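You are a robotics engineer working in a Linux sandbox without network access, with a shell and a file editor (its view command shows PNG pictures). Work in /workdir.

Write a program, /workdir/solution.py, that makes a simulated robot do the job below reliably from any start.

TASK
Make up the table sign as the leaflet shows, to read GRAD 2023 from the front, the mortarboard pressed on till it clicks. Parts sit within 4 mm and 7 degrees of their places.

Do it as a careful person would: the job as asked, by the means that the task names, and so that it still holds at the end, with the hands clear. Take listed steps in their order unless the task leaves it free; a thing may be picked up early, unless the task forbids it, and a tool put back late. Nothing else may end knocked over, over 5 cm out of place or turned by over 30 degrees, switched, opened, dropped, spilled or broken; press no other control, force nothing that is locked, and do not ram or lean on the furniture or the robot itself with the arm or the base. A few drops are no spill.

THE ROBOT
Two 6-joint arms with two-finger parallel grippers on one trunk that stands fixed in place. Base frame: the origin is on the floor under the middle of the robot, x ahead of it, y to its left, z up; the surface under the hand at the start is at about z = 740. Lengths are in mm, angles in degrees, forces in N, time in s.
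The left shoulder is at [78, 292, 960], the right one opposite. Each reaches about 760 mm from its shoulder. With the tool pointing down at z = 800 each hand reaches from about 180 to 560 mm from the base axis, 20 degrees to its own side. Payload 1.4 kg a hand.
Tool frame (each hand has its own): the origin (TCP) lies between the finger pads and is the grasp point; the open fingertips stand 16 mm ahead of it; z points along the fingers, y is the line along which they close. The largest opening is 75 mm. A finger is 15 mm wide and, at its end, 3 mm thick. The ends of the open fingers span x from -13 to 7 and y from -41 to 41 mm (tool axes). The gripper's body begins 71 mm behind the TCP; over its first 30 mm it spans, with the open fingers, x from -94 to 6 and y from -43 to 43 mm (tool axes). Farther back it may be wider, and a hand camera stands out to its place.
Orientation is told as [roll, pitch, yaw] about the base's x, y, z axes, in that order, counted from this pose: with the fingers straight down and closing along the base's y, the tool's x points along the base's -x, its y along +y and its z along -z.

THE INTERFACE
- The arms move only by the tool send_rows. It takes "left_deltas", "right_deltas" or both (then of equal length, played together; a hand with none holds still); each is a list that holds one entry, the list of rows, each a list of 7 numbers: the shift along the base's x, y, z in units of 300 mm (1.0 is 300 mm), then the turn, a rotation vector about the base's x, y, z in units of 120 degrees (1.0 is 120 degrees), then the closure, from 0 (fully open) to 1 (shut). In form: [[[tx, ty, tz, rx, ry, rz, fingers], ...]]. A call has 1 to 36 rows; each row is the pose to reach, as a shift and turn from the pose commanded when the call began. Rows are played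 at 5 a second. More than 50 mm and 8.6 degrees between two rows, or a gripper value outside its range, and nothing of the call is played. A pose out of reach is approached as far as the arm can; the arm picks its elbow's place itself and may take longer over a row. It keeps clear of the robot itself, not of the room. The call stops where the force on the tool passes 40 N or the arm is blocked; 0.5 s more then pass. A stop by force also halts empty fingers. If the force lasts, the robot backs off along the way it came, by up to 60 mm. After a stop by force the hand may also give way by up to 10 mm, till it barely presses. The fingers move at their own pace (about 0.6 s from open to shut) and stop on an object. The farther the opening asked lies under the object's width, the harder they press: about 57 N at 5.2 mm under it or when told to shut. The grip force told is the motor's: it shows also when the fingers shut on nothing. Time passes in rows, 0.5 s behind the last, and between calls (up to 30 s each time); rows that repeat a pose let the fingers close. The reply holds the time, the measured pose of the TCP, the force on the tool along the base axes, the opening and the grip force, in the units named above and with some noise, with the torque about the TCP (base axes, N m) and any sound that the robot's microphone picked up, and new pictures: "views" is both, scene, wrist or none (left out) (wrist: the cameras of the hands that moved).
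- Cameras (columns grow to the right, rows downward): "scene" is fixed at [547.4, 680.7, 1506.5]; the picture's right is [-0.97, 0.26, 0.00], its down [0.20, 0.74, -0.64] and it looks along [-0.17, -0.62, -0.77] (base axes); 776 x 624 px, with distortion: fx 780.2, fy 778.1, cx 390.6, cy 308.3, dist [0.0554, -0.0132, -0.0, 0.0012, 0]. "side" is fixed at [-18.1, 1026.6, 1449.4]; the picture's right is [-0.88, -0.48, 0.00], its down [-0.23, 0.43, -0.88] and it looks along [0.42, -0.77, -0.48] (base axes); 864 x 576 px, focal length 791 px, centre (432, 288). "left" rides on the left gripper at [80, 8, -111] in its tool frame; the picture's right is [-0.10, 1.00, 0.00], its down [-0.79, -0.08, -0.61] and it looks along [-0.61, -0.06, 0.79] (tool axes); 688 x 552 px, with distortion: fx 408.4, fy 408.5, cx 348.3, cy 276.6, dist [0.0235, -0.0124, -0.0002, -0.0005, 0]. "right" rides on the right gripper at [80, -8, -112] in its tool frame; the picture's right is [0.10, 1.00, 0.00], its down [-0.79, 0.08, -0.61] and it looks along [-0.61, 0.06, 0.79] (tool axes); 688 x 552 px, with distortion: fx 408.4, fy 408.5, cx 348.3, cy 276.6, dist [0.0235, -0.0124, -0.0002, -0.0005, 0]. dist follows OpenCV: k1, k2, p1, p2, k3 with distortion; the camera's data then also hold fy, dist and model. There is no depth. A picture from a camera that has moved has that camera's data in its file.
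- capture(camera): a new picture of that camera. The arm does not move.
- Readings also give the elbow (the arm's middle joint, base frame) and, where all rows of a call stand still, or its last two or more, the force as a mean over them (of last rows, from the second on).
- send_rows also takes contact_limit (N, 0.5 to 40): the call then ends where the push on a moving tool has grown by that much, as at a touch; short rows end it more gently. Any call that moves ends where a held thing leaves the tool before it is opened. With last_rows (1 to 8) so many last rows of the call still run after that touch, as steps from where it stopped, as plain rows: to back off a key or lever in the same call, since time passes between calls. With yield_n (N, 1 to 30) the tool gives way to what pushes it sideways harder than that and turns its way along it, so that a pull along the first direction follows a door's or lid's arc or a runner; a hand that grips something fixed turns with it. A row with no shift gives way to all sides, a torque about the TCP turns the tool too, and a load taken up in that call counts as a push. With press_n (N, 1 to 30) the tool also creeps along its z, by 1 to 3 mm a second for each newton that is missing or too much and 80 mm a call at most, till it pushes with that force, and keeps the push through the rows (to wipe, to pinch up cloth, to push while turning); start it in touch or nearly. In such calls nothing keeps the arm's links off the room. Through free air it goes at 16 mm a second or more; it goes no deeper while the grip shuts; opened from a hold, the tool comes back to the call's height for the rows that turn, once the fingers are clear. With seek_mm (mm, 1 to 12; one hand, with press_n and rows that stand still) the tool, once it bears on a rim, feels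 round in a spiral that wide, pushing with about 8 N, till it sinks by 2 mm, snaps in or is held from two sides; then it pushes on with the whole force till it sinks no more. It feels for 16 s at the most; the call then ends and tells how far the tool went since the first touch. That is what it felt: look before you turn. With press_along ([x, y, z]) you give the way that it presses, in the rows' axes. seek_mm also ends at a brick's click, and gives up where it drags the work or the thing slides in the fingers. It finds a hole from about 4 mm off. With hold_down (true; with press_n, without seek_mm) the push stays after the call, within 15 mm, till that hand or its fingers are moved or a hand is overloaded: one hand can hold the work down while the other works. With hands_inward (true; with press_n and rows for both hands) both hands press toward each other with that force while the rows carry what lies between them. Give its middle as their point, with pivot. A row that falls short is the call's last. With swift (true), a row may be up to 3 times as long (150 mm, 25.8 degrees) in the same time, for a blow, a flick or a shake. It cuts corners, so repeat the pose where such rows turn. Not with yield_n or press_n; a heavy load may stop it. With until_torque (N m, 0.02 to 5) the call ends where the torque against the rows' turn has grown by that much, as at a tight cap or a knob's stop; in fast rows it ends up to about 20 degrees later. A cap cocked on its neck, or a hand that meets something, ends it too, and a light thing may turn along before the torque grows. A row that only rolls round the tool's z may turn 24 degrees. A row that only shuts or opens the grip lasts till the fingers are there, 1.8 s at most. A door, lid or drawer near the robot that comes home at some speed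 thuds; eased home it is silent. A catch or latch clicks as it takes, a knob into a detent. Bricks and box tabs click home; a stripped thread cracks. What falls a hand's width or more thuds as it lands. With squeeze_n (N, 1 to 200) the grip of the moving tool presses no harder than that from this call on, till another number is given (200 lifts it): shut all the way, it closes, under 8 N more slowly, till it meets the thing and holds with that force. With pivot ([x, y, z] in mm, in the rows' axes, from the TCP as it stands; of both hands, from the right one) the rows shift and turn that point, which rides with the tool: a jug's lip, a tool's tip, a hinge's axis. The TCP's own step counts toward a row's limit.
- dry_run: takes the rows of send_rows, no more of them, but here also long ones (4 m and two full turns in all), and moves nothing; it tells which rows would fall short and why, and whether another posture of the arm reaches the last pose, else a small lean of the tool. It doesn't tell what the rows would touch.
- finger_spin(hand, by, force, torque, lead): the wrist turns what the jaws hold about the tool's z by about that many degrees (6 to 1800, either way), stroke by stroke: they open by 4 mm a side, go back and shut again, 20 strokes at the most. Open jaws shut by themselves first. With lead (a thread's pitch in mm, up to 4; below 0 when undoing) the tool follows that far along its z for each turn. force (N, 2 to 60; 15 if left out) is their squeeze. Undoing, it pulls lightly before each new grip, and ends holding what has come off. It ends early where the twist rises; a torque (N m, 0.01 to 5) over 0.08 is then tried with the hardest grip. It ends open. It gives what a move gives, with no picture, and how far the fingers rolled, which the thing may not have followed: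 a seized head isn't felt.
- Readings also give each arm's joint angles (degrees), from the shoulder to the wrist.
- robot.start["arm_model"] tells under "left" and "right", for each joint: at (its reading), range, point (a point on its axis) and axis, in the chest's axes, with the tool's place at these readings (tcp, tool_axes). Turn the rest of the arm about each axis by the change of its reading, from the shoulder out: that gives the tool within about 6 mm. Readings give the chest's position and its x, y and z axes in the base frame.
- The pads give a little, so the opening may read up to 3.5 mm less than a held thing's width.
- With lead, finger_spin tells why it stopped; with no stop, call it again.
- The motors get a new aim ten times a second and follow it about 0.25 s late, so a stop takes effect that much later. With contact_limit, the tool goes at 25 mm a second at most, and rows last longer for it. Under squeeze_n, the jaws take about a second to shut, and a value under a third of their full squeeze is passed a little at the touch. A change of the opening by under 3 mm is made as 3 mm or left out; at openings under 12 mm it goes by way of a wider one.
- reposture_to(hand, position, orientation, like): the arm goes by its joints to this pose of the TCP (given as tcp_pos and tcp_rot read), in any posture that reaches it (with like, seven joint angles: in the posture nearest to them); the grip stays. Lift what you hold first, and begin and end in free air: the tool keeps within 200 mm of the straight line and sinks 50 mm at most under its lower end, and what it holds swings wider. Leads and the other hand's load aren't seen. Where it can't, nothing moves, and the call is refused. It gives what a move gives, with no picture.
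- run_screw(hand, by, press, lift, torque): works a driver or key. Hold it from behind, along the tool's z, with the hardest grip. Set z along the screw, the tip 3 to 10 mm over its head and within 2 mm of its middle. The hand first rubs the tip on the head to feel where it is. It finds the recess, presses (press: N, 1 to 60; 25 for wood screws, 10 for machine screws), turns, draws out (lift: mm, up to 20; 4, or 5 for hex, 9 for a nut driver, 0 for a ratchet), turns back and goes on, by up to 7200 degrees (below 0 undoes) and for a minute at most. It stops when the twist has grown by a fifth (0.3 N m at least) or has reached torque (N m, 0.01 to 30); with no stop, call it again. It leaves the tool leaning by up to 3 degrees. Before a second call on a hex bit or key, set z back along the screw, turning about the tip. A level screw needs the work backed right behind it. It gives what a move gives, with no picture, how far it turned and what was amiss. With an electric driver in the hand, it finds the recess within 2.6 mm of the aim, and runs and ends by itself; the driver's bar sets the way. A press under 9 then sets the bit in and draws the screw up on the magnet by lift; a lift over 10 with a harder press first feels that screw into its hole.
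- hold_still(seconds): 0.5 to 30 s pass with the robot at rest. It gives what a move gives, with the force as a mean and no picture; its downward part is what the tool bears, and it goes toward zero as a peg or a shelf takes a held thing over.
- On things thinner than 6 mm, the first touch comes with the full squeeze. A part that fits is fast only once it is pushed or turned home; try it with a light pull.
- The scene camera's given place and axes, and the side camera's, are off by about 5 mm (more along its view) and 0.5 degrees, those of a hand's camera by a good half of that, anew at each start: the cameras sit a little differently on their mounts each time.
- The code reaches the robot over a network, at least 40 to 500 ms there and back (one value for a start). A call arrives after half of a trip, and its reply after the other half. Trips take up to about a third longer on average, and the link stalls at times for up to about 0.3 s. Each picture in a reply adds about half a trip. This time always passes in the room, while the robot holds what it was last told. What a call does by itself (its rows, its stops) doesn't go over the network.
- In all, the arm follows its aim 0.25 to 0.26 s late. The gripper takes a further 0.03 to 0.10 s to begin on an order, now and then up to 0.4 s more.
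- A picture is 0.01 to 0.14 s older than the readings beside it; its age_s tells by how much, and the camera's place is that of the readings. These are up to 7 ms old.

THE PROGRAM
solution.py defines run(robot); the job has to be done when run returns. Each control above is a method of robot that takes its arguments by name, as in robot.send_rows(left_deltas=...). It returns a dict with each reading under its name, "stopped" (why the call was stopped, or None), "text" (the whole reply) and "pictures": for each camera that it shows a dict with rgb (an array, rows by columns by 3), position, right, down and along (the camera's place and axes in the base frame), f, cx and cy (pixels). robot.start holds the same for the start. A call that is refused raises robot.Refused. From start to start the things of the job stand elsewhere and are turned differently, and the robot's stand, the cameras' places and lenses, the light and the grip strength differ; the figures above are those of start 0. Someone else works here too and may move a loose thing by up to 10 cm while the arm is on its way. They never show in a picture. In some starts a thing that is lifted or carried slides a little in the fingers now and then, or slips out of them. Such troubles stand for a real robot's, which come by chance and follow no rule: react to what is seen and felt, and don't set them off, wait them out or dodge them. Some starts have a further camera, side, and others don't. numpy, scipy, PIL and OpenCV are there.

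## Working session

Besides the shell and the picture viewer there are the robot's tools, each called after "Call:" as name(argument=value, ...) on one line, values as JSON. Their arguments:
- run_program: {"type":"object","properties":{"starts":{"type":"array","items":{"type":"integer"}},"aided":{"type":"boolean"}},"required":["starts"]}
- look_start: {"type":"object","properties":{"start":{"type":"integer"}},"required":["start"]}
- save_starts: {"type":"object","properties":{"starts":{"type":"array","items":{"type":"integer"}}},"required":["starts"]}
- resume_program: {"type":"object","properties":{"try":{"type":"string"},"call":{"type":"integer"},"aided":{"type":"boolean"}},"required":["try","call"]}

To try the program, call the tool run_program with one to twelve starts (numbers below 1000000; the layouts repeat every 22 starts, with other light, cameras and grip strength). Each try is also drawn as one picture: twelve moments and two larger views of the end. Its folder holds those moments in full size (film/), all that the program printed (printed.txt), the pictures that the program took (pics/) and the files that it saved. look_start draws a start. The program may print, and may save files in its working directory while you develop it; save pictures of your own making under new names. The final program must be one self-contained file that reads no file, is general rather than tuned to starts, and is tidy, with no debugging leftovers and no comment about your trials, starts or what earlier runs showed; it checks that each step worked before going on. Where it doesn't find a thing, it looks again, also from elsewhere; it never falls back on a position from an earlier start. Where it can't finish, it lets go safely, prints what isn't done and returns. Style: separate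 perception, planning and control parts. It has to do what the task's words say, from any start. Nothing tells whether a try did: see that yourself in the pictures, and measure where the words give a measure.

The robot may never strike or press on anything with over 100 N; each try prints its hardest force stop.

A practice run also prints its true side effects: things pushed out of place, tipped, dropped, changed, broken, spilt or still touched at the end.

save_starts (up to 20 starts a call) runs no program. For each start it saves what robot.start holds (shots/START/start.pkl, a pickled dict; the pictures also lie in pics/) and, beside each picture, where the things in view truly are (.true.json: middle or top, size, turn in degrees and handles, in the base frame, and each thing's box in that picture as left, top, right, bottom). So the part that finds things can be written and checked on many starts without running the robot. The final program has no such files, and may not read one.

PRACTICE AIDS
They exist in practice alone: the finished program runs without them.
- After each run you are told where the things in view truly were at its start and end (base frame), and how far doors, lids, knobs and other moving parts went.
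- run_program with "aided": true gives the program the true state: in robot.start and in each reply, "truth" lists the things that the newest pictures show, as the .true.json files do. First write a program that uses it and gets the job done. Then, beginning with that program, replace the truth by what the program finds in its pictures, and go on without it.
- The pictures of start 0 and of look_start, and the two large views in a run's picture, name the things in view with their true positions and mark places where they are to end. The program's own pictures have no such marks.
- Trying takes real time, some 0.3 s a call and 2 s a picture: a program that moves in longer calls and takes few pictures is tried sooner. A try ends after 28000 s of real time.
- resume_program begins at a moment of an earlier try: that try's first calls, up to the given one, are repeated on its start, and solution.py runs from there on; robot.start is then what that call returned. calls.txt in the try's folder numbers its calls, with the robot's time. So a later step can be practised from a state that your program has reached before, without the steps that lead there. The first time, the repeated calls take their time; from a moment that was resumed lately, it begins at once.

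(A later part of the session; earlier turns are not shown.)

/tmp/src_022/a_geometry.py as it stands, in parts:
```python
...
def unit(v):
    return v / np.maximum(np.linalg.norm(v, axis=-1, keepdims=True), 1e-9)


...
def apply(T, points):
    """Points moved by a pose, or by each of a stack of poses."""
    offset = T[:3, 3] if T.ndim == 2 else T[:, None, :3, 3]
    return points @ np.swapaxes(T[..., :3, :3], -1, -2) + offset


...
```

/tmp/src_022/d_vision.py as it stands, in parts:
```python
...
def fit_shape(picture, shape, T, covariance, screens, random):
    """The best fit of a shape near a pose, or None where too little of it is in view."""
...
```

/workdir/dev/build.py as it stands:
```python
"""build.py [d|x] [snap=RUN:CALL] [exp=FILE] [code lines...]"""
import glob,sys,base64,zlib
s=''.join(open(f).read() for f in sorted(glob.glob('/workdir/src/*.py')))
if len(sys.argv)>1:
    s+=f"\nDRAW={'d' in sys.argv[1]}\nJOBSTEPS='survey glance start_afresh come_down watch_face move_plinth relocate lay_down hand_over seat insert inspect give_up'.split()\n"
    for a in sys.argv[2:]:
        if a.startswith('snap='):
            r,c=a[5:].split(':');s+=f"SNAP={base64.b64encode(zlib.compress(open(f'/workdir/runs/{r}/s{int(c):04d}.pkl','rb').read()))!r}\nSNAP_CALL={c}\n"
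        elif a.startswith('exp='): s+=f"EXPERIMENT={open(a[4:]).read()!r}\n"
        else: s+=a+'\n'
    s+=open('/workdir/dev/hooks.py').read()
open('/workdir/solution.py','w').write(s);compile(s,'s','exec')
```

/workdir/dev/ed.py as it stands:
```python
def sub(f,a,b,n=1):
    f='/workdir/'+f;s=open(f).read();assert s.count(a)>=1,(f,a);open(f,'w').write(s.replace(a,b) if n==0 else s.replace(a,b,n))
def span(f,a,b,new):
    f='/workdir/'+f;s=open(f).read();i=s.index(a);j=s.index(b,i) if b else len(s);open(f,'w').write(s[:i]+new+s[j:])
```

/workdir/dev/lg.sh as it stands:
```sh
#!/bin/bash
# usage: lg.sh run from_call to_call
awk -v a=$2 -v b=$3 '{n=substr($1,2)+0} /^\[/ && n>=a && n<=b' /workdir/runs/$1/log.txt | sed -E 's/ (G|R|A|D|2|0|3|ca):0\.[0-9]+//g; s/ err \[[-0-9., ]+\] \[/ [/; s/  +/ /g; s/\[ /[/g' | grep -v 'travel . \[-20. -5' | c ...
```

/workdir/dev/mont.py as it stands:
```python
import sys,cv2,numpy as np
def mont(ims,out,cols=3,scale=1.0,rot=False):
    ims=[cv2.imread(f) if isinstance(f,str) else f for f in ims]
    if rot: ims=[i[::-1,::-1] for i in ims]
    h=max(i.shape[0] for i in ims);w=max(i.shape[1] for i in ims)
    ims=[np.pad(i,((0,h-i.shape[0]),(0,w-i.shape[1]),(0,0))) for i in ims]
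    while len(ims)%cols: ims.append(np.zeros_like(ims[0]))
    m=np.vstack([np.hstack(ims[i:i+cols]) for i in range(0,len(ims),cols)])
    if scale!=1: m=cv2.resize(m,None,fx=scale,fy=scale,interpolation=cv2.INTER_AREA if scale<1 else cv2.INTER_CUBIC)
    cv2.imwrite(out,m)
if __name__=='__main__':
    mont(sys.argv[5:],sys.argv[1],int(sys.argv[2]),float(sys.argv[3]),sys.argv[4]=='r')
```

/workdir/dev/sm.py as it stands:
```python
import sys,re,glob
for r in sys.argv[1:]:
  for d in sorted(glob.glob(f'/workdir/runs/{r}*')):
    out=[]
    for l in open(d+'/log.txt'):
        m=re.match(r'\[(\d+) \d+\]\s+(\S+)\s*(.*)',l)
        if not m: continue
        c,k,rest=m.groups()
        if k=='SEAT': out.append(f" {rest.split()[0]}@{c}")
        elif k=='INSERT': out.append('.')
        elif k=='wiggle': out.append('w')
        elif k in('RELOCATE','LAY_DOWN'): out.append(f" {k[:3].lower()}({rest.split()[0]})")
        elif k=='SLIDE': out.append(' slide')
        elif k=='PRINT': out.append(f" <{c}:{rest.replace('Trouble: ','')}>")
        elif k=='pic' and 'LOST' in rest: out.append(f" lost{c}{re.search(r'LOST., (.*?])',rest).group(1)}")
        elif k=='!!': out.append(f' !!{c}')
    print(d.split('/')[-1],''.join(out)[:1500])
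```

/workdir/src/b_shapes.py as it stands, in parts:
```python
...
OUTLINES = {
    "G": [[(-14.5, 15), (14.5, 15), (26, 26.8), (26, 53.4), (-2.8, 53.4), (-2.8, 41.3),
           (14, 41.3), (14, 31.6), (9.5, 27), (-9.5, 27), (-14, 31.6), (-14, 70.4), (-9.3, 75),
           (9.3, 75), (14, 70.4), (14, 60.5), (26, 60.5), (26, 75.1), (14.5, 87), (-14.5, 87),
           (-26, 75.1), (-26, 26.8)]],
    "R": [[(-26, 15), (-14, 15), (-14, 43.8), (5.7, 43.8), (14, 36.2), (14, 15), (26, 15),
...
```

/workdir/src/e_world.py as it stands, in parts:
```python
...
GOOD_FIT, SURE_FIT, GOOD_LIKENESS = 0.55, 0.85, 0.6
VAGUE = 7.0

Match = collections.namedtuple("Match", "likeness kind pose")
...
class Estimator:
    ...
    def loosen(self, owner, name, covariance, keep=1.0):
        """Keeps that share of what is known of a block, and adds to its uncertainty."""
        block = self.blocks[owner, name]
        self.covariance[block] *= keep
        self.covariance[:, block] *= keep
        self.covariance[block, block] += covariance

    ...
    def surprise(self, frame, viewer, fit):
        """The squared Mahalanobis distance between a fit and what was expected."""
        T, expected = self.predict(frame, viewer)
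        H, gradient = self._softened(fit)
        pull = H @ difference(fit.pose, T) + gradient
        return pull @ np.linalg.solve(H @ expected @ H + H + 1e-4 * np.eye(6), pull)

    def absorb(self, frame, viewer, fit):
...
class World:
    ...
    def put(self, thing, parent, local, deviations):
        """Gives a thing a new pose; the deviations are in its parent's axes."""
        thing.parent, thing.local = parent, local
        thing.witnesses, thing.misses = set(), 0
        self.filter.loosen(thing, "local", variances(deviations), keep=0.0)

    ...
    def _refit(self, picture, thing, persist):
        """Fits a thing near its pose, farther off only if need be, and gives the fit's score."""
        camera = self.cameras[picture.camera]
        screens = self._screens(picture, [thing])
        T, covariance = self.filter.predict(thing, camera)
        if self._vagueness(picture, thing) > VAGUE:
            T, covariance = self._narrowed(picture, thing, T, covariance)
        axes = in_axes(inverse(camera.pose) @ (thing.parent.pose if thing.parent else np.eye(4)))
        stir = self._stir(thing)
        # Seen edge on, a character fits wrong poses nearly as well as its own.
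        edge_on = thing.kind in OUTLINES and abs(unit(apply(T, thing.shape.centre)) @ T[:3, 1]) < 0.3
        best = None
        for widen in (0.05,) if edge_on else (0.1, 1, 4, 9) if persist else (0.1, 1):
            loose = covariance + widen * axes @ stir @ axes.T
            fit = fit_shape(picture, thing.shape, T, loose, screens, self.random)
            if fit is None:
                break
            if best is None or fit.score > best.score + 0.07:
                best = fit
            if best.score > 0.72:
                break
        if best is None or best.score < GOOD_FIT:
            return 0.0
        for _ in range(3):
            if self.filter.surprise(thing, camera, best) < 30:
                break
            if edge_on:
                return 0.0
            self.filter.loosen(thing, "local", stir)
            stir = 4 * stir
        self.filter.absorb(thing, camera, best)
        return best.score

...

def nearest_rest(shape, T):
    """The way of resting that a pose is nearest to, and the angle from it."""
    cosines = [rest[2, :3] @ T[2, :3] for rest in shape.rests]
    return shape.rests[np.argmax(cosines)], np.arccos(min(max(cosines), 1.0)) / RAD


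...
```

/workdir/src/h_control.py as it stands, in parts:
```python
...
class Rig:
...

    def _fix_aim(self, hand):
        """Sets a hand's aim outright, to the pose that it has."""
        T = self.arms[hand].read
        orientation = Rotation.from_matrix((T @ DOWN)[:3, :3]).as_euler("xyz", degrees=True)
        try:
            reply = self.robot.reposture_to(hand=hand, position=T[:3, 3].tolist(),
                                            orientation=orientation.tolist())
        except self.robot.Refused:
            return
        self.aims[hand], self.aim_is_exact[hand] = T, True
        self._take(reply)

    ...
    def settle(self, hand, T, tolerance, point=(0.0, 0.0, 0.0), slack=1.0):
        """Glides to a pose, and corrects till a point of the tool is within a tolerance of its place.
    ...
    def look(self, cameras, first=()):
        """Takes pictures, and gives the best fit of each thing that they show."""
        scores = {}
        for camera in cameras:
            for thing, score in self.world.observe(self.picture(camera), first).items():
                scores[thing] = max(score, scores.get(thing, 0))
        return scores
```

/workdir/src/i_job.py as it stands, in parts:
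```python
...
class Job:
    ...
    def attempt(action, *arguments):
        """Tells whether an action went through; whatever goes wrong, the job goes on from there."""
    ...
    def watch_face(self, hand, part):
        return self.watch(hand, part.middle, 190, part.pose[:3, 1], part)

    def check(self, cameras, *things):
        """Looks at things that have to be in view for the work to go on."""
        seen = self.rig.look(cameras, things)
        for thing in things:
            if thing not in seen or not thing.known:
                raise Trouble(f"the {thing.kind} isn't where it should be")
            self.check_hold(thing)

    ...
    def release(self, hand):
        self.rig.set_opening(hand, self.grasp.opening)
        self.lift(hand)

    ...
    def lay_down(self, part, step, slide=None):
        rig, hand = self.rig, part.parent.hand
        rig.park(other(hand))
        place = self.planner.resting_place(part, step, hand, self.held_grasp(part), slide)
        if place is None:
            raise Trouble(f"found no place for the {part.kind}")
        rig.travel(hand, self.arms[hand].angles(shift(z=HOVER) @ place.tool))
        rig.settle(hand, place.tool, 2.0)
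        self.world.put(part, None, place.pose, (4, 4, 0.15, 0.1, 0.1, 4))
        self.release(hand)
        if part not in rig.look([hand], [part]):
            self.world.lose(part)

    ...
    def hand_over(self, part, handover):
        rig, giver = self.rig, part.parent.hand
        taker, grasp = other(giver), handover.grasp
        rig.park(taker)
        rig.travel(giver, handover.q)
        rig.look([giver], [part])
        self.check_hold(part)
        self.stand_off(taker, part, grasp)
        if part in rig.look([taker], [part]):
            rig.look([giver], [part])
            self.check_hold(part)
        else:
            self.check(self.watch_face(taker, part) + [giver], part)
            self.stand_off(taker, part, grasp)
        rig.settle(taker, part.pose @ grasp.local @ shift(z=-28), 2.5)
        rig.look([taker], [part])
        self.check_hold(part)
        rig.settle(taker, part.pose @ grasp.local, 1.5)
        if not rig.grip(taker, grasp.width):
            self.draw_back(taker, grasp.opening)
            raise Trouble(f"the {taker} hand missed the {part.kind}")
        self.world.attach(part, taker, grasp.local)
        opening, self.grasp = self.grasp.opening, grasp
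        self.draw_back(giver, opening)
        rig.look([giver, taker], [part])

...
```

Call:
run_program(starts=[125,117,65,129])

```text
start 125: the program ran to its end; ended at 1006 s after 546 calls; force stops 0; side effects: none; picture: runs/025_start125/film.png
truly, at the start (base frame, mm): sign plinth middle [573.0, -66.0, 779.0], turned -79.0 degrees; g-shaped letter middle [647.0, -383.0, 748.0], turned -128.0 degrees; r-shaped letter middle [563.0, 142.0, 748.0], turned -96.0 degrees; a-shaped letter middle [668.0, -282.0, 748.0], turned -89.0 degrees; d-shaped letter middle [560.0, 265.0, 748.0], turned -75.0 degrees; two-shaped numeral middle [487.0, -286.0, 748.0], turned -119.0 degrees; zero-shaped numeral middle [315.0, 112.0, 748.0], turned -46.0 degrees; two-shaped numeral middle [360.0, 16.0, 748.0], turned -99.0 degrees; three-shaped numeral middle [511.0, -362.0, 748.0], turned -95.0 degrees; mortarboard middle [312.0, -146.0, 751.0], turned 141.0 degrees
truly, at the end (base frame, mm): sign plinth middle [339.0, 56.0, 779.0], turned -62.0 degrees; g-shaped letter middle [319.0, 158.0, 846.0], turned -62.0 degrees; r-shaped letter middle [350.0, 100.0, 846.0], turned -62.0 degrees; a-shaped letter middle [381.0, 41.0, 846.0], turned -63.0 degrees; d-shaped letter middle [412.0, -17.0, 846.0], turned -62.0 degrees; two-shaped numeral middle [262.0, 139.0, 781.0], turned -62.0 degrees; zero-shaped numeral middle [285.0, 94.0, 781.0], turned -63.0 degrees; two-shaped numeral middle [308.0, 50.0, 781.0], turned -62.0 degrees; three-shaped numeral middle [332.0, 6.0, 781.0], turned -63.0 degrees; mortarboard middle [354.0, -53.0, 791.0], turned -62.0 degrees
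The sign is made up.
calls 546 pics 225 clock 1006 cpu 137

start 117: the program ran to its end; ended at 1328 s after 609 calls; force stops 0; side effects: none; picture: runs/025_start117/film.png
truly, at the start (base frame, mm): sign plinth middle [440.0, -111.0, 779.0], turned 171.0 degrees; g-shaped letter middle [590.0, -515.0, 748.0], turned -119.0 degrees; r-shaped letter middle [567.0, 63.0, 748.0], turned -62.0 degrees; a-shaped letter middle [570.0, -263.0, 748.0], turned -100.0 degrees; d-shaped letter middle [611.0, 168.0, 748.0], turned -68.0 degrees; two-shaped numeral middle [563.0, -434.0, 748.0], turned -86.0 degrees; zero-shaped numeral middle [482.0, 153.0, 748.0], turned -79.0 degrees; two-shaped numeral middle [405.0, 66.0, 748.0], turned -123.0 degrees; three-shaped numeral middle [478.0, -475.0, 748.0], turned -85.0 degrees; mortarboard middle [356.0, -292.0, 751.0], turned -114.0 degrees
truly, at the end (base frame, mm): sign plinth middle [440.0, -111.0, 779.0], turned 171.0 degrees; g-shaped letter middle [533.0, -157.0, 846.0], turned 171.0 degrees; r-shaped letter middle [467.0, -146.0, 846.0], turned 171.0 degrees; a-shaped letter middle [402.0, -136.0, 846.0], turned 170.0 degrees; d-shaped letter middle [337.0, -125.0, 846.0], turned 171.0 degrees; two-shaped numeral middle [453.0, -83.0, 781.0], turned 171.0 degrees; zero-shaped numeral middle [503.0, -91.0, 781.0], turned 171.0 degrees; two-shaped numeral middle [552.0, -99.0, 781.0], turned 171.0 degrees; three-shaped numeral middle [404.0, -75.0, 781.0], turned 171.0 degrees; mortarboard middle [343.0, -57.0, 791.0], turned 171.0 degrees
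Trouble: the 3 isn't where it should be
Trouble: the 3 isn't where it was
The sign is made up.
calls 609 pics 262 clock 1328 cpu 156

start 65: the program ran to its end; ended at 1228 s after 611 calls; force stops 0; side effects: none; picture: runs/025_start65/film.png
truly, at the start (base frame, mm): sign plinth middle [582.0, -107.0, 779.0], turned -65.0 degrees; g-shaped letter middle [552.0, -450.0, 748.0], turned -87.0 degrees; r-shaped letter middle [549.0, 103.0, 748.0], turned -77.0 degrees; a-shaped letter middle [646.0, -320.0, 748.0], turned -77.0 degrees; d-shaped letter middle [563.0, 199.0, 748.0], turned -93.0 degrees; two-shaped numeral middle [535.0, -328.0, 748.0], turned -128.0 degrees; zero-shaped numeral middle [350.0, 181.0, 748.0], turned -64.0 degrees; two-shaped numeral middle [437.0, 100.0, 748.0], turned -92.0 degrees; three-shaped numeral middle [324.0, -279.0, 748.0], turned -71.0 degrees; mortarboard middle [358.0, -72.0, 751.0], turned -108.0 degrees
truly, at the end (base frame, mm): sign plinth middle [386.0, -90.0, 779.0], turned -41.0 degrees; g-shaped letter middle [332.0, -3.0, 846.0], turned -41.0 degrees; r-shaped letter middle [381.0, -46.0, 846.0], turned -41.0 degrees; a-shaped letter middle [431.0, -89.0, 846.0], turned -41.0 degrees; d-shaped letter middle [481.0, -132.0, 846.0], turned -41.0 degrees; two-shaped numeral middle [284.0, -42.0, 781.0], turned -41.0 degrees; zero-shaped numeral middle [322.0, -74.0, 781.0], turned -41.0 degrees; two-shaped numeral middle [360.0, -107.0, 781.0], turned -41.0 degrees; three-shaped numeral middle [397.0, -140.0, 781.0], turned -41.0 degrees; mortarboard middle [440.0, -187.0, 791.0], turned -40.0 degrees
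The sign is made up.
calls 611 pics 258 clock 1228 cpu 172

start 129: the program ran to its end; ended at 922 s after 387 calls; force stops 0; side effects: none; picture: runs/025_start129/film.png
truly, at the start (base frame, mm): sign plinth middle [590.0, -41.0, 779.0], turned 116.0 degrees; g-shaped letter middle [584.0, -422.0, 748.0], turned -83.0 degrees; r-shaped letter middle [582.0, 175.0, 748.0], turned -89.0 degrees; a-shaped letter middle [657.0, -249.0, 748.0], turned -86.0 degrees; d-shaped letter middle [566.0, 258.0, 748.0], turned -97.0 degrees; two-shaped numeral middle [476.0, -287.0, 748.0], turned -108.0 degrees; zero-shaped numeral middle [379.0, 221.0, 748.0], turned -59.0 degrees; two-shaped numeral middle [358.0, 58.0, 748.0], turned -58.0 degrees; three-shaped numeral middle [380.0, -243.0, 748.0], turned -49.0 degrees; mortarboard middle [383.0, -108.0, 751.0], turned 73.0 degrees
truly, at the end (base frame, mm): sign plinth middle [329.0, -23.0, 779.0], turned 94.0 degrees; g-shaped letter middle [305.0, -124.0, 846.0], turned 94.0 degrees; r-shaped letter middle [301.0, -58.0, 846.0], turned 94.0 degrees; a-shaped letter middle [297.0, 7.0, 846.0], turned 94.0 degrees; d-shaped letter middle [470.0, 72.0, 748.0], turned -20.0 degrees; two-shaped numeral middle [476.0, -287.0, 748.0], turned -108.0 degrees; zero-shaped numeral middle [379.0, 221.0, 748.0], turned -59.0 degrees; two-shaped numeral middle [250.0, 211.0, 748.0], turned 20.0 degrees; three-shaped numeral middle [380.0, -243.0, 748.0], turned -49.0 degrees; mortarboard middle [280.0, -330.0, 751.0], turned 19.0 degrees
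Trouble: the D has slid in the fingers
Trouble: the D has slid in the fingers
Trouble: the D has slid in the fingers
Trouble: the left hand is held up
Trouble: the right hand is held up
Trouble: the right hand missed the D
Trouble: the right hand missed the D
Trouble: the left hand is held up
Trouble: the right hand missed the D
Trouble: the right hand missed the D
Trouble: the right hand missed the D
Trouble: the left hand is held up
Trouble: the right hand missed the D
Trouble: the right hand missed the D
Trouble: the left hand is held up
Not in place: D, 2, 0, 2, 3, cap
calls 387 pics 138 clock 922 cpu 126
```

```bash
cd /workdir && python3 dev/sm.py 025; c=$(grep "has slid" runs/025_start129/log.txt | head -1 | sed 's/\[\([0-9]*\).*/\1/'); dev/lg.sh 025_start129 $((c-25)) $((c+75)) 200
```

```text
025_start117  rel(G) lay(G) G@77. R@131. A@187. D@247. 2@300. 0@358. 2@407.w 3@457.w. <476:the 3 isn't where it should be> lay(3) <497:the 3 isn't where it was> 3@524.w rel(cap) lay(cap) cap@584. <609:The sign is made up.>
025_start125  slide rel(R) lay(R) rel(0) lay(0) rel(2) lay(2) G@98. R@149. A@203. D@253. 2@307. 0@359. 2@415. 3@468. cap@512. <546:The sign is made up.>
025_start129  slide rel(2) lay(2) rel(cap) lay(cap) G@89. R@135. A@187. lost194['3'] <226:the D has slid in the fingers> <233:the D has slid in the fingers> <236:the D has slid in the fingers> lay(D) <239:the left hand is held up> <254:the right hand is held up> <275:the right hand missed the D> <292:the right hand missed the D> lay(D) <296:the left hand is held up> <311:the right hand missed the D> <327:the right hand missed the D> <343:the right hand missed the D> lay(D) <347:the left hand is held up> <363:the right hand missed the D> <378:the right hand missed the D> lay(D) <383:the left hand is held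 up> <387:Not in place: D, 2, 0, 2, 3, cap>
025_start65  slide rel(cap) lay(cap) G@83. R@146. A@206.w. D@277. 2@331. 0@399.w. 2@472. 3@522. cap@568.w. <611:The sign is made up.>
[201 460] glide l 55.0 err [-0.4 0.2 -1.3 0.1 0.3 -0.1] F [0. -0.5 -1.4] w 30.4
[202 460] pic 82 right pl*:0.85 A*:0.81 Aseat[-0.2 -0.1 0.5 -0.3 -0.1 -0. ] 0.3s
[203 460] pic 83 left pl*:0.73 A*:0.86 Aseat[0.1 -0.1 0.1 -0. -0.1 0. ] 0.5s
[203 460] START_AFRESH
[205 470] SURVEY
[206 470] pic 84 scene ('NEW', ['plinth', 'G', 'R', 'A', 'D', '0', '3']) 9.0s
[207 470] pic 85 left ('NEW', ['2']) 2.3s
[208 470] pic 86 right pl:0.80 ('NEW', ['2', 'cap']) 0.8s
[208 470] GLANCE left 
[209 488] travel l [51. 8. 98. 61. 86. -80.] [308.2 37.6 978.7]
[210 488] pic 87 left pl:0.60 0.5s
[211 488] pic 88 scene pl:0.84 0.2s
[212 496] COME_DOWN D left x[0, -5, 8]z[0.0, 0.87, 0.5]c-1o74 m93
[213 502] travel l [3. 36. 100. 15. 87. 1.] [524.6 263.4 813. ]
[214 502] pic 89 scene pl:0.83 0.2s
[215 502] pic 90 left D*:0.65 D[567.9 256.8 748. ]@-97 0.2s
[215 502] confirm D True
[216 506] glide l 32.2 err [-1.5 0.2 -1.6 -0.1 0.3 -0.1] F [-0.4 -0.2 1. ] w 75.1
[217 506] pic 91 left D*:0.64 D[568.1 256.8 748. ]@-97 0.2s
[218 508] glide l 2.7 err [-2.3 0.3 -1.9 0.1 0.3 0.2] F [0.1 0.1 -1.1] w 75.1
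[219 510] glide l 3.0 err [1. -0.2 0.7 0.1 -0.1 -0.2] F [-0.5 -0.2 -1.7] w 75.1
[220 511] glide l 20.7 err [0.7 -0.7 1.9 -0.1 -0.2 -0.2] F [0.1 -0.1 1.3] w 75.1
[221 513] glide l 2.2 err [0. 0.5 0.1 0.2 -0.1 0.1] F [0. 0.5 0.1] w 75.1
[222 515] grip l 52.0 51.1 True moved [-0.5 -0.4 -1.1 -0.2 0.1 0.1]
[223 517] glide l 55.0 err [-2.7 -0.1 -3.4 0.2 0.7 -0. ] F [-0.1 -0.5 -1.5] w 51.1
[224 517] pic 92 left D*:0.70 Dheld[-1.3 -0.1 0.6 -0. 0.1 0.3] 0.2s
[224 517] HAND_OVER D y[3, 0, 70]z[0.34, -0.0, -0.94]c-1o30 m38
[225 523] travel l [48. 46. 96. -45. 87. -68.] [515.7 -159.6 944.8]
[226 523] pic 93 left D*:0.77 Dheld[9.4 -0.2 -21.9 -0.1 23.1 0.4] 0.3s
[226 523] PRINT Trouble: the D has slid in the fingers
[226 523] HAND_OVER D y[6, 0, 71]z[0.64, -0.0, -0.77]c-1o30 m31
[227 527] travel l [39. 71. 68. -32. 59. -91.] [570.8 -193.4 841.6]
[228 527] pic 94 left D*:0.84 Dheld[10.2 0.1 -23.2 0. 23.1 0.4] 0.1s
[229 533] travel r [-18. 66. 61. 67. 28. 86.] [551.7 -291.7 860.2]
[230 533] pic 95 right pl:0.67 | MISS Dheld[10.2 0.1 -23.2 0. 23.1 0.4] 0.3s
[230 533] WATCH_FACE right D
[231 539] travel r [-10. 14. 132. -7. 66. 49.] [465.3 -276.1 872.4]
[232 539] pic 96 right D*:0.79 Dheld[4.1 0.2 -4.6 -0.7 0.6 0.5] 0.2s
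[233 539] pic 97 left D*:0.74 Dheld[-0.5 -0.1 -0.7 -0. 0.4 0.3] 0.1s
[233 539] PRINT Trouble: the D has slid in the fingers
[233 539] HAND_OVER D y[3, 0, 70]z[0.34, -0.0, -0.94]c-1o30 m39
[235 547] travel l [48. 46. 96. -45. 87. -68.] [514.6 -162.2 946.6]
[236 547] pic 98 left D*:0.80 Dheld[9.1 0.6 -21.4 -0.4 23.2 0. ] 0.2s
[236 547] PRINT Trouble: the D has slid in the fingers
[236 547] LAY_DOWN D 3
[237 554] travel l [33. 62. 64. 46. 145. -96.] [572.9 141.8 859.1]
[238 556] glide l 53.8 err [2.2 0.1 17.7 1.5 -2.6 0.3] F [-2.7 2.3 5. ] w 51.1
[239 558] glide l 17.8 err [3.3 -0.4 16.9 1.9 -2.2 0.2] F [-3.1 1.4 5.5] w 51.1
[239 558] PRINT Trouble: the left hand is held up
[239 558] HAND_OVER D y[6, 0, 71]z[0.64, -0.0, -0.77]c-1o30 m46
[240 564] travel l [39. 71. 68. -33. 59. -91.] [570.8 -190.2 838.4]
[241 564] pic 99 left D*:0.84 Dheld[10.2 1. -23.2 -0.2 23.1 0.2] 0.1s
[242 570] travel r [-18. 66. 60. 67. 28. 85.] [554.9 -288.5 855.8]
[243 570] pic 100 right pl:0.71 | MISS Dheld[10.2 1. -23.2 -0.2 23.1 0.2] 0.2s
[243 570] WATCH_FACE right D
[244 577] travel r [3. 26. 82. 46. 92. 16.] [512.7 -271.1 945.5]
[245 577] pic 101 right | MISS Dheld[10.2 1. -23.2 -0.2 23.1 0.2] 0.2s
[246 577] pic 102 left D*:0.84 Dheld[10.6 1. -24. -0.3 23. 0.2] 0.1s
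[247 584] travel r [-19. 64. 65. 64. 28. 87.] [549.3 -285. 854.6]
[248 586] glide r 23.2 err [-0.4 -2.2 -4.5 0.1 0.5 -0.3] F [0.2 0.4 1.2] w 29.9
[249 587] glide r 5.0 err [-0.8 -1. -4.6 0.2 0.5 -0.3] F [0.7 -1.1 -2.1] w 29.9
[250 589] glide r 4.8 err [0.6 -1.2 -1.2 -0.6 -0.1 0. ] F [2.8 -2.7 -1.5] w 29.9
[251 589] pic 103 right pl:0.73 | MISS Dheld[10.6 1. -24. -0.3 23. 0.2] 0.2s
[252 591] glide r 27.1 err [4.6 -10.1 4.3 -0.9 -1.3 -1. ] F [3.4 -5.6 -2.6] w 29.7
[253 593] glide r 12.0 err [4. -9.5 3. -0.4 -0.4 -1.1] F [-1.6 -1.5 0.9] w 29.5
[254 595] glide r 10.8 err [3.9 -8.8 0.8 -0.3 -0.9 -1. ] F [0.5 -2.1 0.4] w 29.7
[254 595] PRINT Trouble: the right hand is held up
[254 595] HAND_OVER D y[6, 0, 71]z[0.64, -0.0, -0.77]c-1o30 m31
[256 606] travel l [39. 70. 68. -33. 59. -91.] [568.6 -192.7 835.9]
[257 606] pic 104 left D*:0.84 Dheld[11.1 1. -24.7 -0.4 23. 0.2] 0.1s
[258 612] travel r [-19. 66. 61. 67. 28. 86.] [552. -289.2 854.6]
[259 612] pic 105 right pl:0.69 | MISS Dheld[11.1 1. -24.7 -0.4 23. 0.2] 0.2s
[259 612] WATCH_FACE right D
[260 618] travel r [-16. 8. 116. 25. 62. 19.] [438.3 -322.2 928.4]
[261 618] pic 106 right | MISS Dheld[11.1 1. -24.7 -0.4 23. 0.2] 0.2s
[262 618] pic 107 left D*:0.76 Dheld[11.1 1. -24.7 -0.3 23. 0.2] 0.1s
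[263 624] travel r [-19. 66. 61. 67. 28. 86.] [549.8 -285.7 853.9]
[264 626] glide r 21.9 err [0.3 -2.6 -2. -0.4 0.2 -0.1] F [3.5 -1.5 -0.9] w 30.1
[265 628] glide r 3.2 err [-0.2 -0.7 -0.5 0. 0.1 -0.2] F [3.1 -1.9 -1.2] w 30.1
[266 628] pic 108 right pl:0.73 | MISS Dheld[11.1 1. -24.7 -0.3 23. 0.2] 0.2s
[267 630] glide r 27.9 err [3. -4.7 2.6 -0.1 -0.8 -0.5] F [2.9 -3.7 -1. ] w 29.9
[268 632] glide r 6.2 err [0.5 -3.9 -1.3 -0. 0.2 -0.8] F [0.7 -1. 1.2] w 29.9
[269 633] glide r 4.2 err [1.3 -4. -0.3 -0.1 -0.2 -0.6] F [0.7 -1.6 1. ] w 29.9
[270 635] glide r 4.2 err [1.6 -3.9 -0. -0. -0.3 -0.5] F [-1.1 -1.5 0.9] w 29.9
[271 637] glide r 4.2 err [1.2 -3.7 0.5 -0. -0.4 -0.4] F [1.9 -1.7 -0.3] w 29.9
[272 638] glide r 3.9 err [0.9 -3.9 0.4 -0.3 0. -0.5] F [0.7 -1.3 -0.9] w 29.9
[273 640] grip r 16.0 0.0 False moved [-2.3 5.2 0.3 0.2 0.9 0.6]
[275 644] glide r 50.0 err [0.2 0.6 2. 0.1 0.1 0.3] F [-3.5 2.5 0.9] w 30.1
[275 644] PRINT Trouble: the right hand missed the D
[275 644] HAND_OVER D y[6, 0, 71]z[0.64, -0.0, -0.77]c-1o30 m47
[277 652] travel l [39. 70. 68. -33. 59. -91.] [571.5 -192. 840.1]
[278 652] pic 109 left D*:0.86 Dheld[11.6 1. -25.6 -0.4 22.9 0.2] 0.1s
[279 658] travel r [-18. 65. 61. 66. 28. 86.] [554.4 -286.2 856.7]
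[280 658] pic 110 right pl:0.70 | MISS Dheld[11.6 1. -25.6 -0.4 22.9 0.2] 0.2s
[280 658] WATCH_FACE right D
[281 662] travel r [-27. 15. 126. 19. 40. 44.] [407.9 -313.3 901.7]
[282 662] pic 111 right | MISS Dheld[11.6 1. -25.6 -0.4 22.9 0.2] 0.2s
[283 662] pic 112 left D*:0.80 Dheld[11.8 1. -25.8 -0.6 22.9 0.1] 0.1s
[284 667] travel r [-18. 65. 63. 65. 28. 87.] [550.4 -287.1 854.5]
[285 669] glide r 24.1 err [-0.7 0. -3.9 0.1 0.4 -0.3] F [2.8 -2.7 -1.9] w 30.2
[286 671] glide r 4.0 err [-0.6 1. 0.4 0.1 0.6 0. ] F [-1. 0.3 -1.6] w 30.2
[287 671] pic 113 right pl:0.74 | MISS Dheld[11.8 1. -25.8 -0.6 22.9 0.1] 0.2s
[288 673] glide r 27.5 err [0.2 -1.8 0.2 0.1 -0.1 -0.3] F [-2.2 0.5 1.3] w 30.2
[289 675] glide r 1.8 err [0.7 -1.5 0.1 0. -0.2 -0.2] F [-0.7 -1.5 0.5] w 30.2
[290 677] grip r 16.0 0.0 False moved [-0.2 2.1 -0.9 -0. 0. 0.1]
[292 681] glide r 50.0 err [0.1 2.7 1. 0. 0.1 0.3] F [-3.1 2.1 1.2] w 30.1
[292 681] PRINT Trouble: the right hand missed the D
[292 681] LAY_DOWN D 3
[294 692] travel l [30. 44. 88. 44. 125. -97.] [513. 175.4 855.6]
[295 694] glide l 53.2 err [4.6 0.4 16. 0.8 -2. 0.1] F [-0.5 -1. 5.8] w 51.1
[296 696] glide l 16.7 err [5.5 1.7 14.9 1. -2.2 0.1] F [-2.2 -0.1 6.5] w 51.1
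[296 696] PRINT Trouble: the left hand is held up
[296 696] HAND_OVER D y[6, 0, 71]z[0.64, -0.0, -0.77]c-1o30 m21
[297 701] travel l [37. 38. 123. -65. 78. -94.] [511.7 -32.5 937.3]
[298 701] pic 114 left D*:0.77 Dheld[11.5 1.1 -25.3 -0.6 23. 0.1] 0.1s
[299 707] travel r [1. 53. 60. 71. 29. 83.] [525.8 -129.5 958.2]
[300 707] pic 115 right pl:0.72 | MISS Dheld[11.5 1.1 -25.3 -0.6 23. 0.1] 0.3s
[300 707] WATCH_FACE right D
[301 713] travel r [29. 2. 90. 54. 97. 26.] [391.2 -117.3 1056.2]
```

```bash
cd /workdir && d=runs/025_start129; python3 dev/mont.py /tmp/a.png 3 0.75 n $d/o090* $d/o092* $d/o093* $d/o096* $d/o097* $d/o101*
```

```text
(no output)
```

View /tmp/a.png

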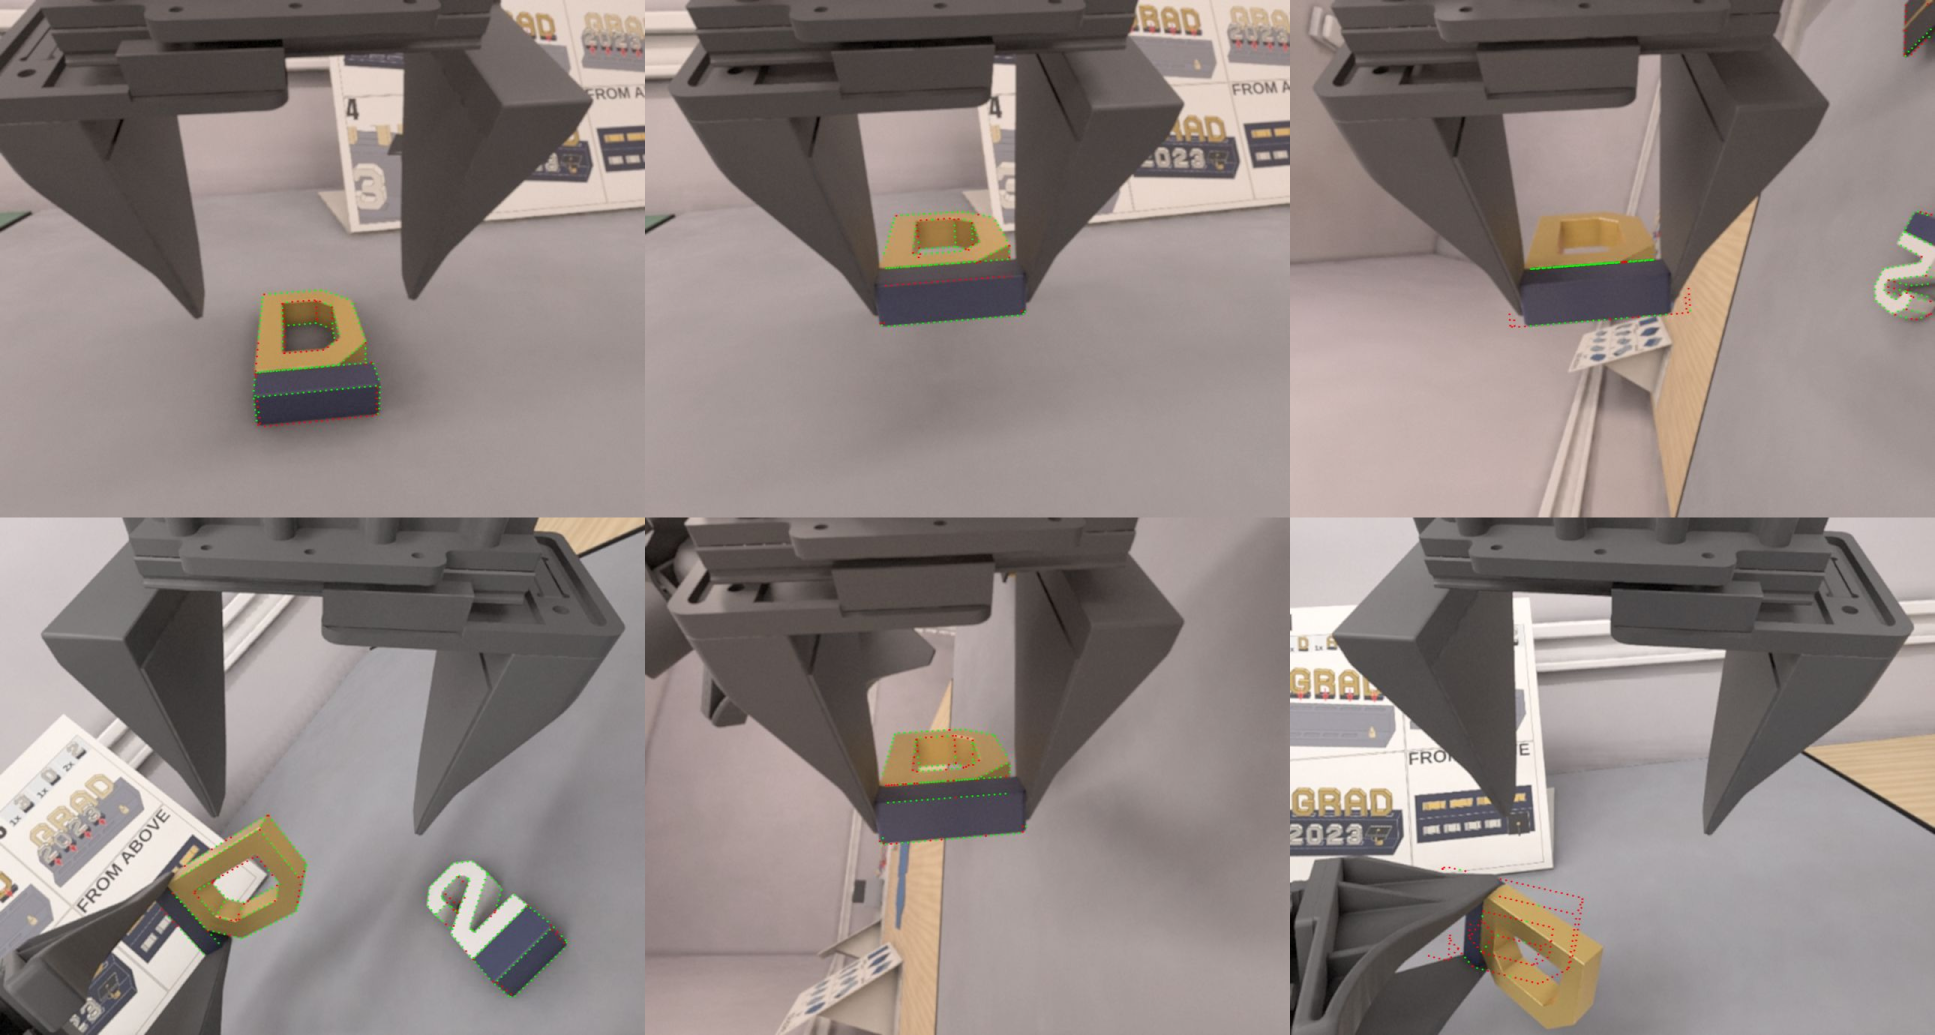

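```bash
cd /workdir && cat > /tmp/e.py <<'E'
exec(open('/workdir/dev/ed.py').read())
f='src/e_world.py'
span(f,'''        # Seen edge on, a character''','''        self.filter.absorb(thing, camera, best)''','''        best = None
        for widen in (0.05,) if is_edge_on(thing, T) else (0.1, 1, 4, 9) if persist else (0.1, 1):
            loose = covariance + widen * axes @ stir @ axes.T
            fit = fit_shape(picture, thing.shape, T, loose, screens, self.random)
            if fit is None:
                break
            if ((is_edge_on(thing, T) or is_edge_on(thing, fit.pose))
                    and self.filter.surprise(thing, camera, fit) > SURPRISING):
                continue
            if best is None or fit.score > best.score + 0.07:
                best = fit
            if best.score > 0.72:
                break
        if best is None or best.score < GOOD_FIT:
            return 0.0
        for _ in range(3):
            if self.filter.surprise(thing, camera, best) < SURPRISING:
                break
            self.filter.loosen(thing, "local", stir)
            stir = 4 * stir
''')
sub(f,'''VAGUE = 7.0
''','''VAGUE, SURPRISING = 7.0, 30.0
''')
sub(f,'''def nearest_rest(shape, T):''','''def is_edge_on(thing, T):
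    """Seen edge on, a character fits wrong poses as well as its own, so it may not jump."""
    return thing.kind in OUTLINES and abs(unit(apply(T, thing.shape.centre)) @ T[:3, 1]) < 0.3


def nearest_rest(shape, T):''')
f='src/i_job.py'
sub(f,'''self.check(self.watch_face(taker, part) + [giver], part)''','''self.check(self.watch_face(taker, part) or [giver], part)''')
sub(f,'''        rig.settle(hand, place.tool, 2.0)
        self.world.put(part, None, place.pose, (4, 4, 0.15, 0.1, 0.1, 4))
        self.release(hand)
        if part not in rig.look([hand], [part]):
''','''        # A hand that is held up on the way down has met the table sooner than it thought.
        arrived = self.attempt(rig.settle, hand, place.tool, 2.0)
        self.world.put(part, None, place.pose, (4, 4, 0.15, 0.1, 0.1, 4))
        if not arrived:
            rig.ease_off(hand)
        self.release(hand)
        if part not in rig.look([hand], [part]):
''')
f='src/h_control.py'
sub(f,'_fix_aim','ease_off',0)
sub(f,'''"""Sets a hand's aim outright, to the pose that it has."""''','''"""Sets a hand's aim outright to the pose that it has, so that it presses on nothing."""''')
E
python3 /tmp/e.py; grep -n "ease_off" src/*.py; dev/lg.sh 025_start117 457 500 200
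```

```text
src/h_control.py:97:    def ease_off(self, hand):
src/h_control.py:113:            self.ease_off(hand)
src/h_control.py:208:            self.ease_off(hand)
src/i_job.py:229:            rig.ease_off(hand)
[457 984] pic 197 left 3*:0.73 3held[0.7 0.7 0.5 -0.2 0. -0.7] 0.1s
[457 984] SEAT 3 7
[459 1000] travel l [52. 45. 73. 38. 112. 35.] [414.1 -78. 848.6]
[460 1000] pic 198 left pl*:0.82 3*:0.76 3seat[-0.3 -0.3 45.1 0. 0.2 -0.1] 0.2s
[460 1000] WATCH_FACE right 3
[461 1005] travel r [-14. 54. 74. 76. 33. -69.] [448.2 -277.6 830.7]
[461 1005] INSERT 3 7 
[462 1005] pic 199 right pl*:0.88 3*:0.80 3seat[0.6 0.1 45.2 1.7 -1. 4.5] 0.2s
[463 1005] pic 200 left pl*:0.82 | MISS 3seat[0.7 -0.1 45.2 1.7 -1. 4.5] 0.2s
[464 1008] glide l 24.3 err [-0.6 1.7 -2.7 0.3 0.1 -0.1] F [-0.3 0.9 0.9] w 15.4
[465 1010] glide l 3.3 err [-1.6 1.3 -2. 0.4 0.3 -0.1] F [-0.6 0.2 -0.7] w 15.4
[466 1011] glide l 2.9 err [0.4 -0.6 0.5 -0.1 -0.1 0.2] F [-0.4 0.3 -0.8] w 15.4
[467 1011] pic 201 left pl*:0.76 | MISS 3seat[-0.8 -0.9 21.1 -0.1 0.1 0.3] 0.2s
[468 1014] glide l 2.8 err [1.2 -1. -0.2 -0.4 -0.4 0.1] F [-0.7 1. 1.6] w 15.4
[469 1015] glide l 1.6 err [-1.4 1. -1.8 0.3 0.4 -0.2] F [-2.2 3.6 0.5] w 15.4
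[470 1017] glide l 2.5 err [0.8 -1.9 0.3 -0.4 -0. 0.1] F [0.3 0.5 -0.5] w 15.4
[471 1018] glide l 2.1 err [-0.4 0.9 -1.2 0.1 0. 0.1] F [1.1 -3.5 -0.8] w 15.4
[472 1020] glide l 11.4 err [0.7 -0.9 8. -0.5 -0.4 -0.1] F [-1.2 1.5 2.9] w 15.4
[473 1026] wiggle l moved [1.2 -1.3 0.2 -0.1 -0.2 -0.3] F [-0.9 0.2 5. ]
[474 1028] glide l 9.3 err [-2.9 3.8 -6.5 1. 0.8 -0.1] F [-0.5 -0.6 -1.7] w 15.4
[474 1028] INSERT 3 7 
[475 1028] pic 202 right pl*:0.88 | MISS 3seat[4.4 -4.1 16.6 -0.9 -0.9 -0.1] 0.1s
[476 1028] pic 203 left pl*:0.79 | MISS 3seat[4. -4.1 17. -0.9 -1. -0. ] 0.1s
[476 1028] PRINT Trouble: the 3 isn't where it should be
[476 1028] LAY_DOWN 3 7
[478 1036] travel l [43. 11. 127. 11. 92. -5.] [341.2 54.1 856.9]
[479 1038] glide l 58.5 err [-0.7 0.5 -0.7 0. -0.1 -0.1] F [-1.4 0.5 3.2] w 15.4
[481 1042] glide l 55.0 err [-0.3 0.7 -2. 0. 0.4 -0.1] F [-0.3 0.1 -1.8] w 29.6
[482 1042] pic 204 left 3*:0.78 pl:0.86 3[339.7 60.1 772.5]@135 0.2s
[482 1042] START_AFRESH
[483 1047] SURVEY
[484 1047] pic 205 scene 0.5s
[485 1047] pic 206 left 0.0s
[486 1047] pic 207 right ('NEW', ['plinth', 'G', 'R', 'A', 'D', '2', '0', '2', 'cap']) 2.0s
[486 1047] GLANCE left 
[487 1056] travel l [36. 30. 88. 37. 94. -85.] [492. 56.7 909.8]
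[488 1056] pic 208 left ('NEW', ['3']) 1.2s
[489 1056] pic 209 scene 0.2s
[490 1063] GLANCE left 
[491 1068] travel l [38. 33. 74. 47. 74. 62.] [393.8 -71.9 961.9]
[492 1068] pic 210 left pl:0.75 0.5s
[493 1068] pic 211 scene 0.2s
[494 1075] COME_DOWN 3 right y[0, 0, 47]z[-0.0, -0.0, -1.0]c+0o30 m65
[495 1081] travel r [47. 44. 72. 65. 88. 97.] [337.7 62.6 853.1]
[496 1081] pic 212 scene pl:0.85 0.4s
[497 1081] pic 213 right 3*:0.81 pl:0.86 3[336.3 62.2 772.6]@132 0.2s
[497 1081] confirm 3 False
[497 1081] PRINT Trouble: the 3 isn't where it was
[497 1081] START_AFRESH
[498 1088] SURVEY
[499 1088] pic 214 scene 0.4s
[500 1088] pic 215 left 0.0s
```

```bash
cd /workdir; ls; wc -l src/*.py; python3 dev/build.py d; python3 -c "import ast;ast.parse(open('/workdir/solution.py').read())"; ls tries | tail -5
```

```text
dev
pics
runs
shots
solution.py
src
start0
   179 src/a_geometry.py
   237 src/b_shapes.py
   203 src/c_robot.py
   293 src/d_vision.py
   599 src/e_world.py
   221 src/f_space.py
   432 src/g_plans.py
   221 src/h_control.py
   392 src/i_job.py
  2777 totalls: cannot access 'tries': No such file or directory
```

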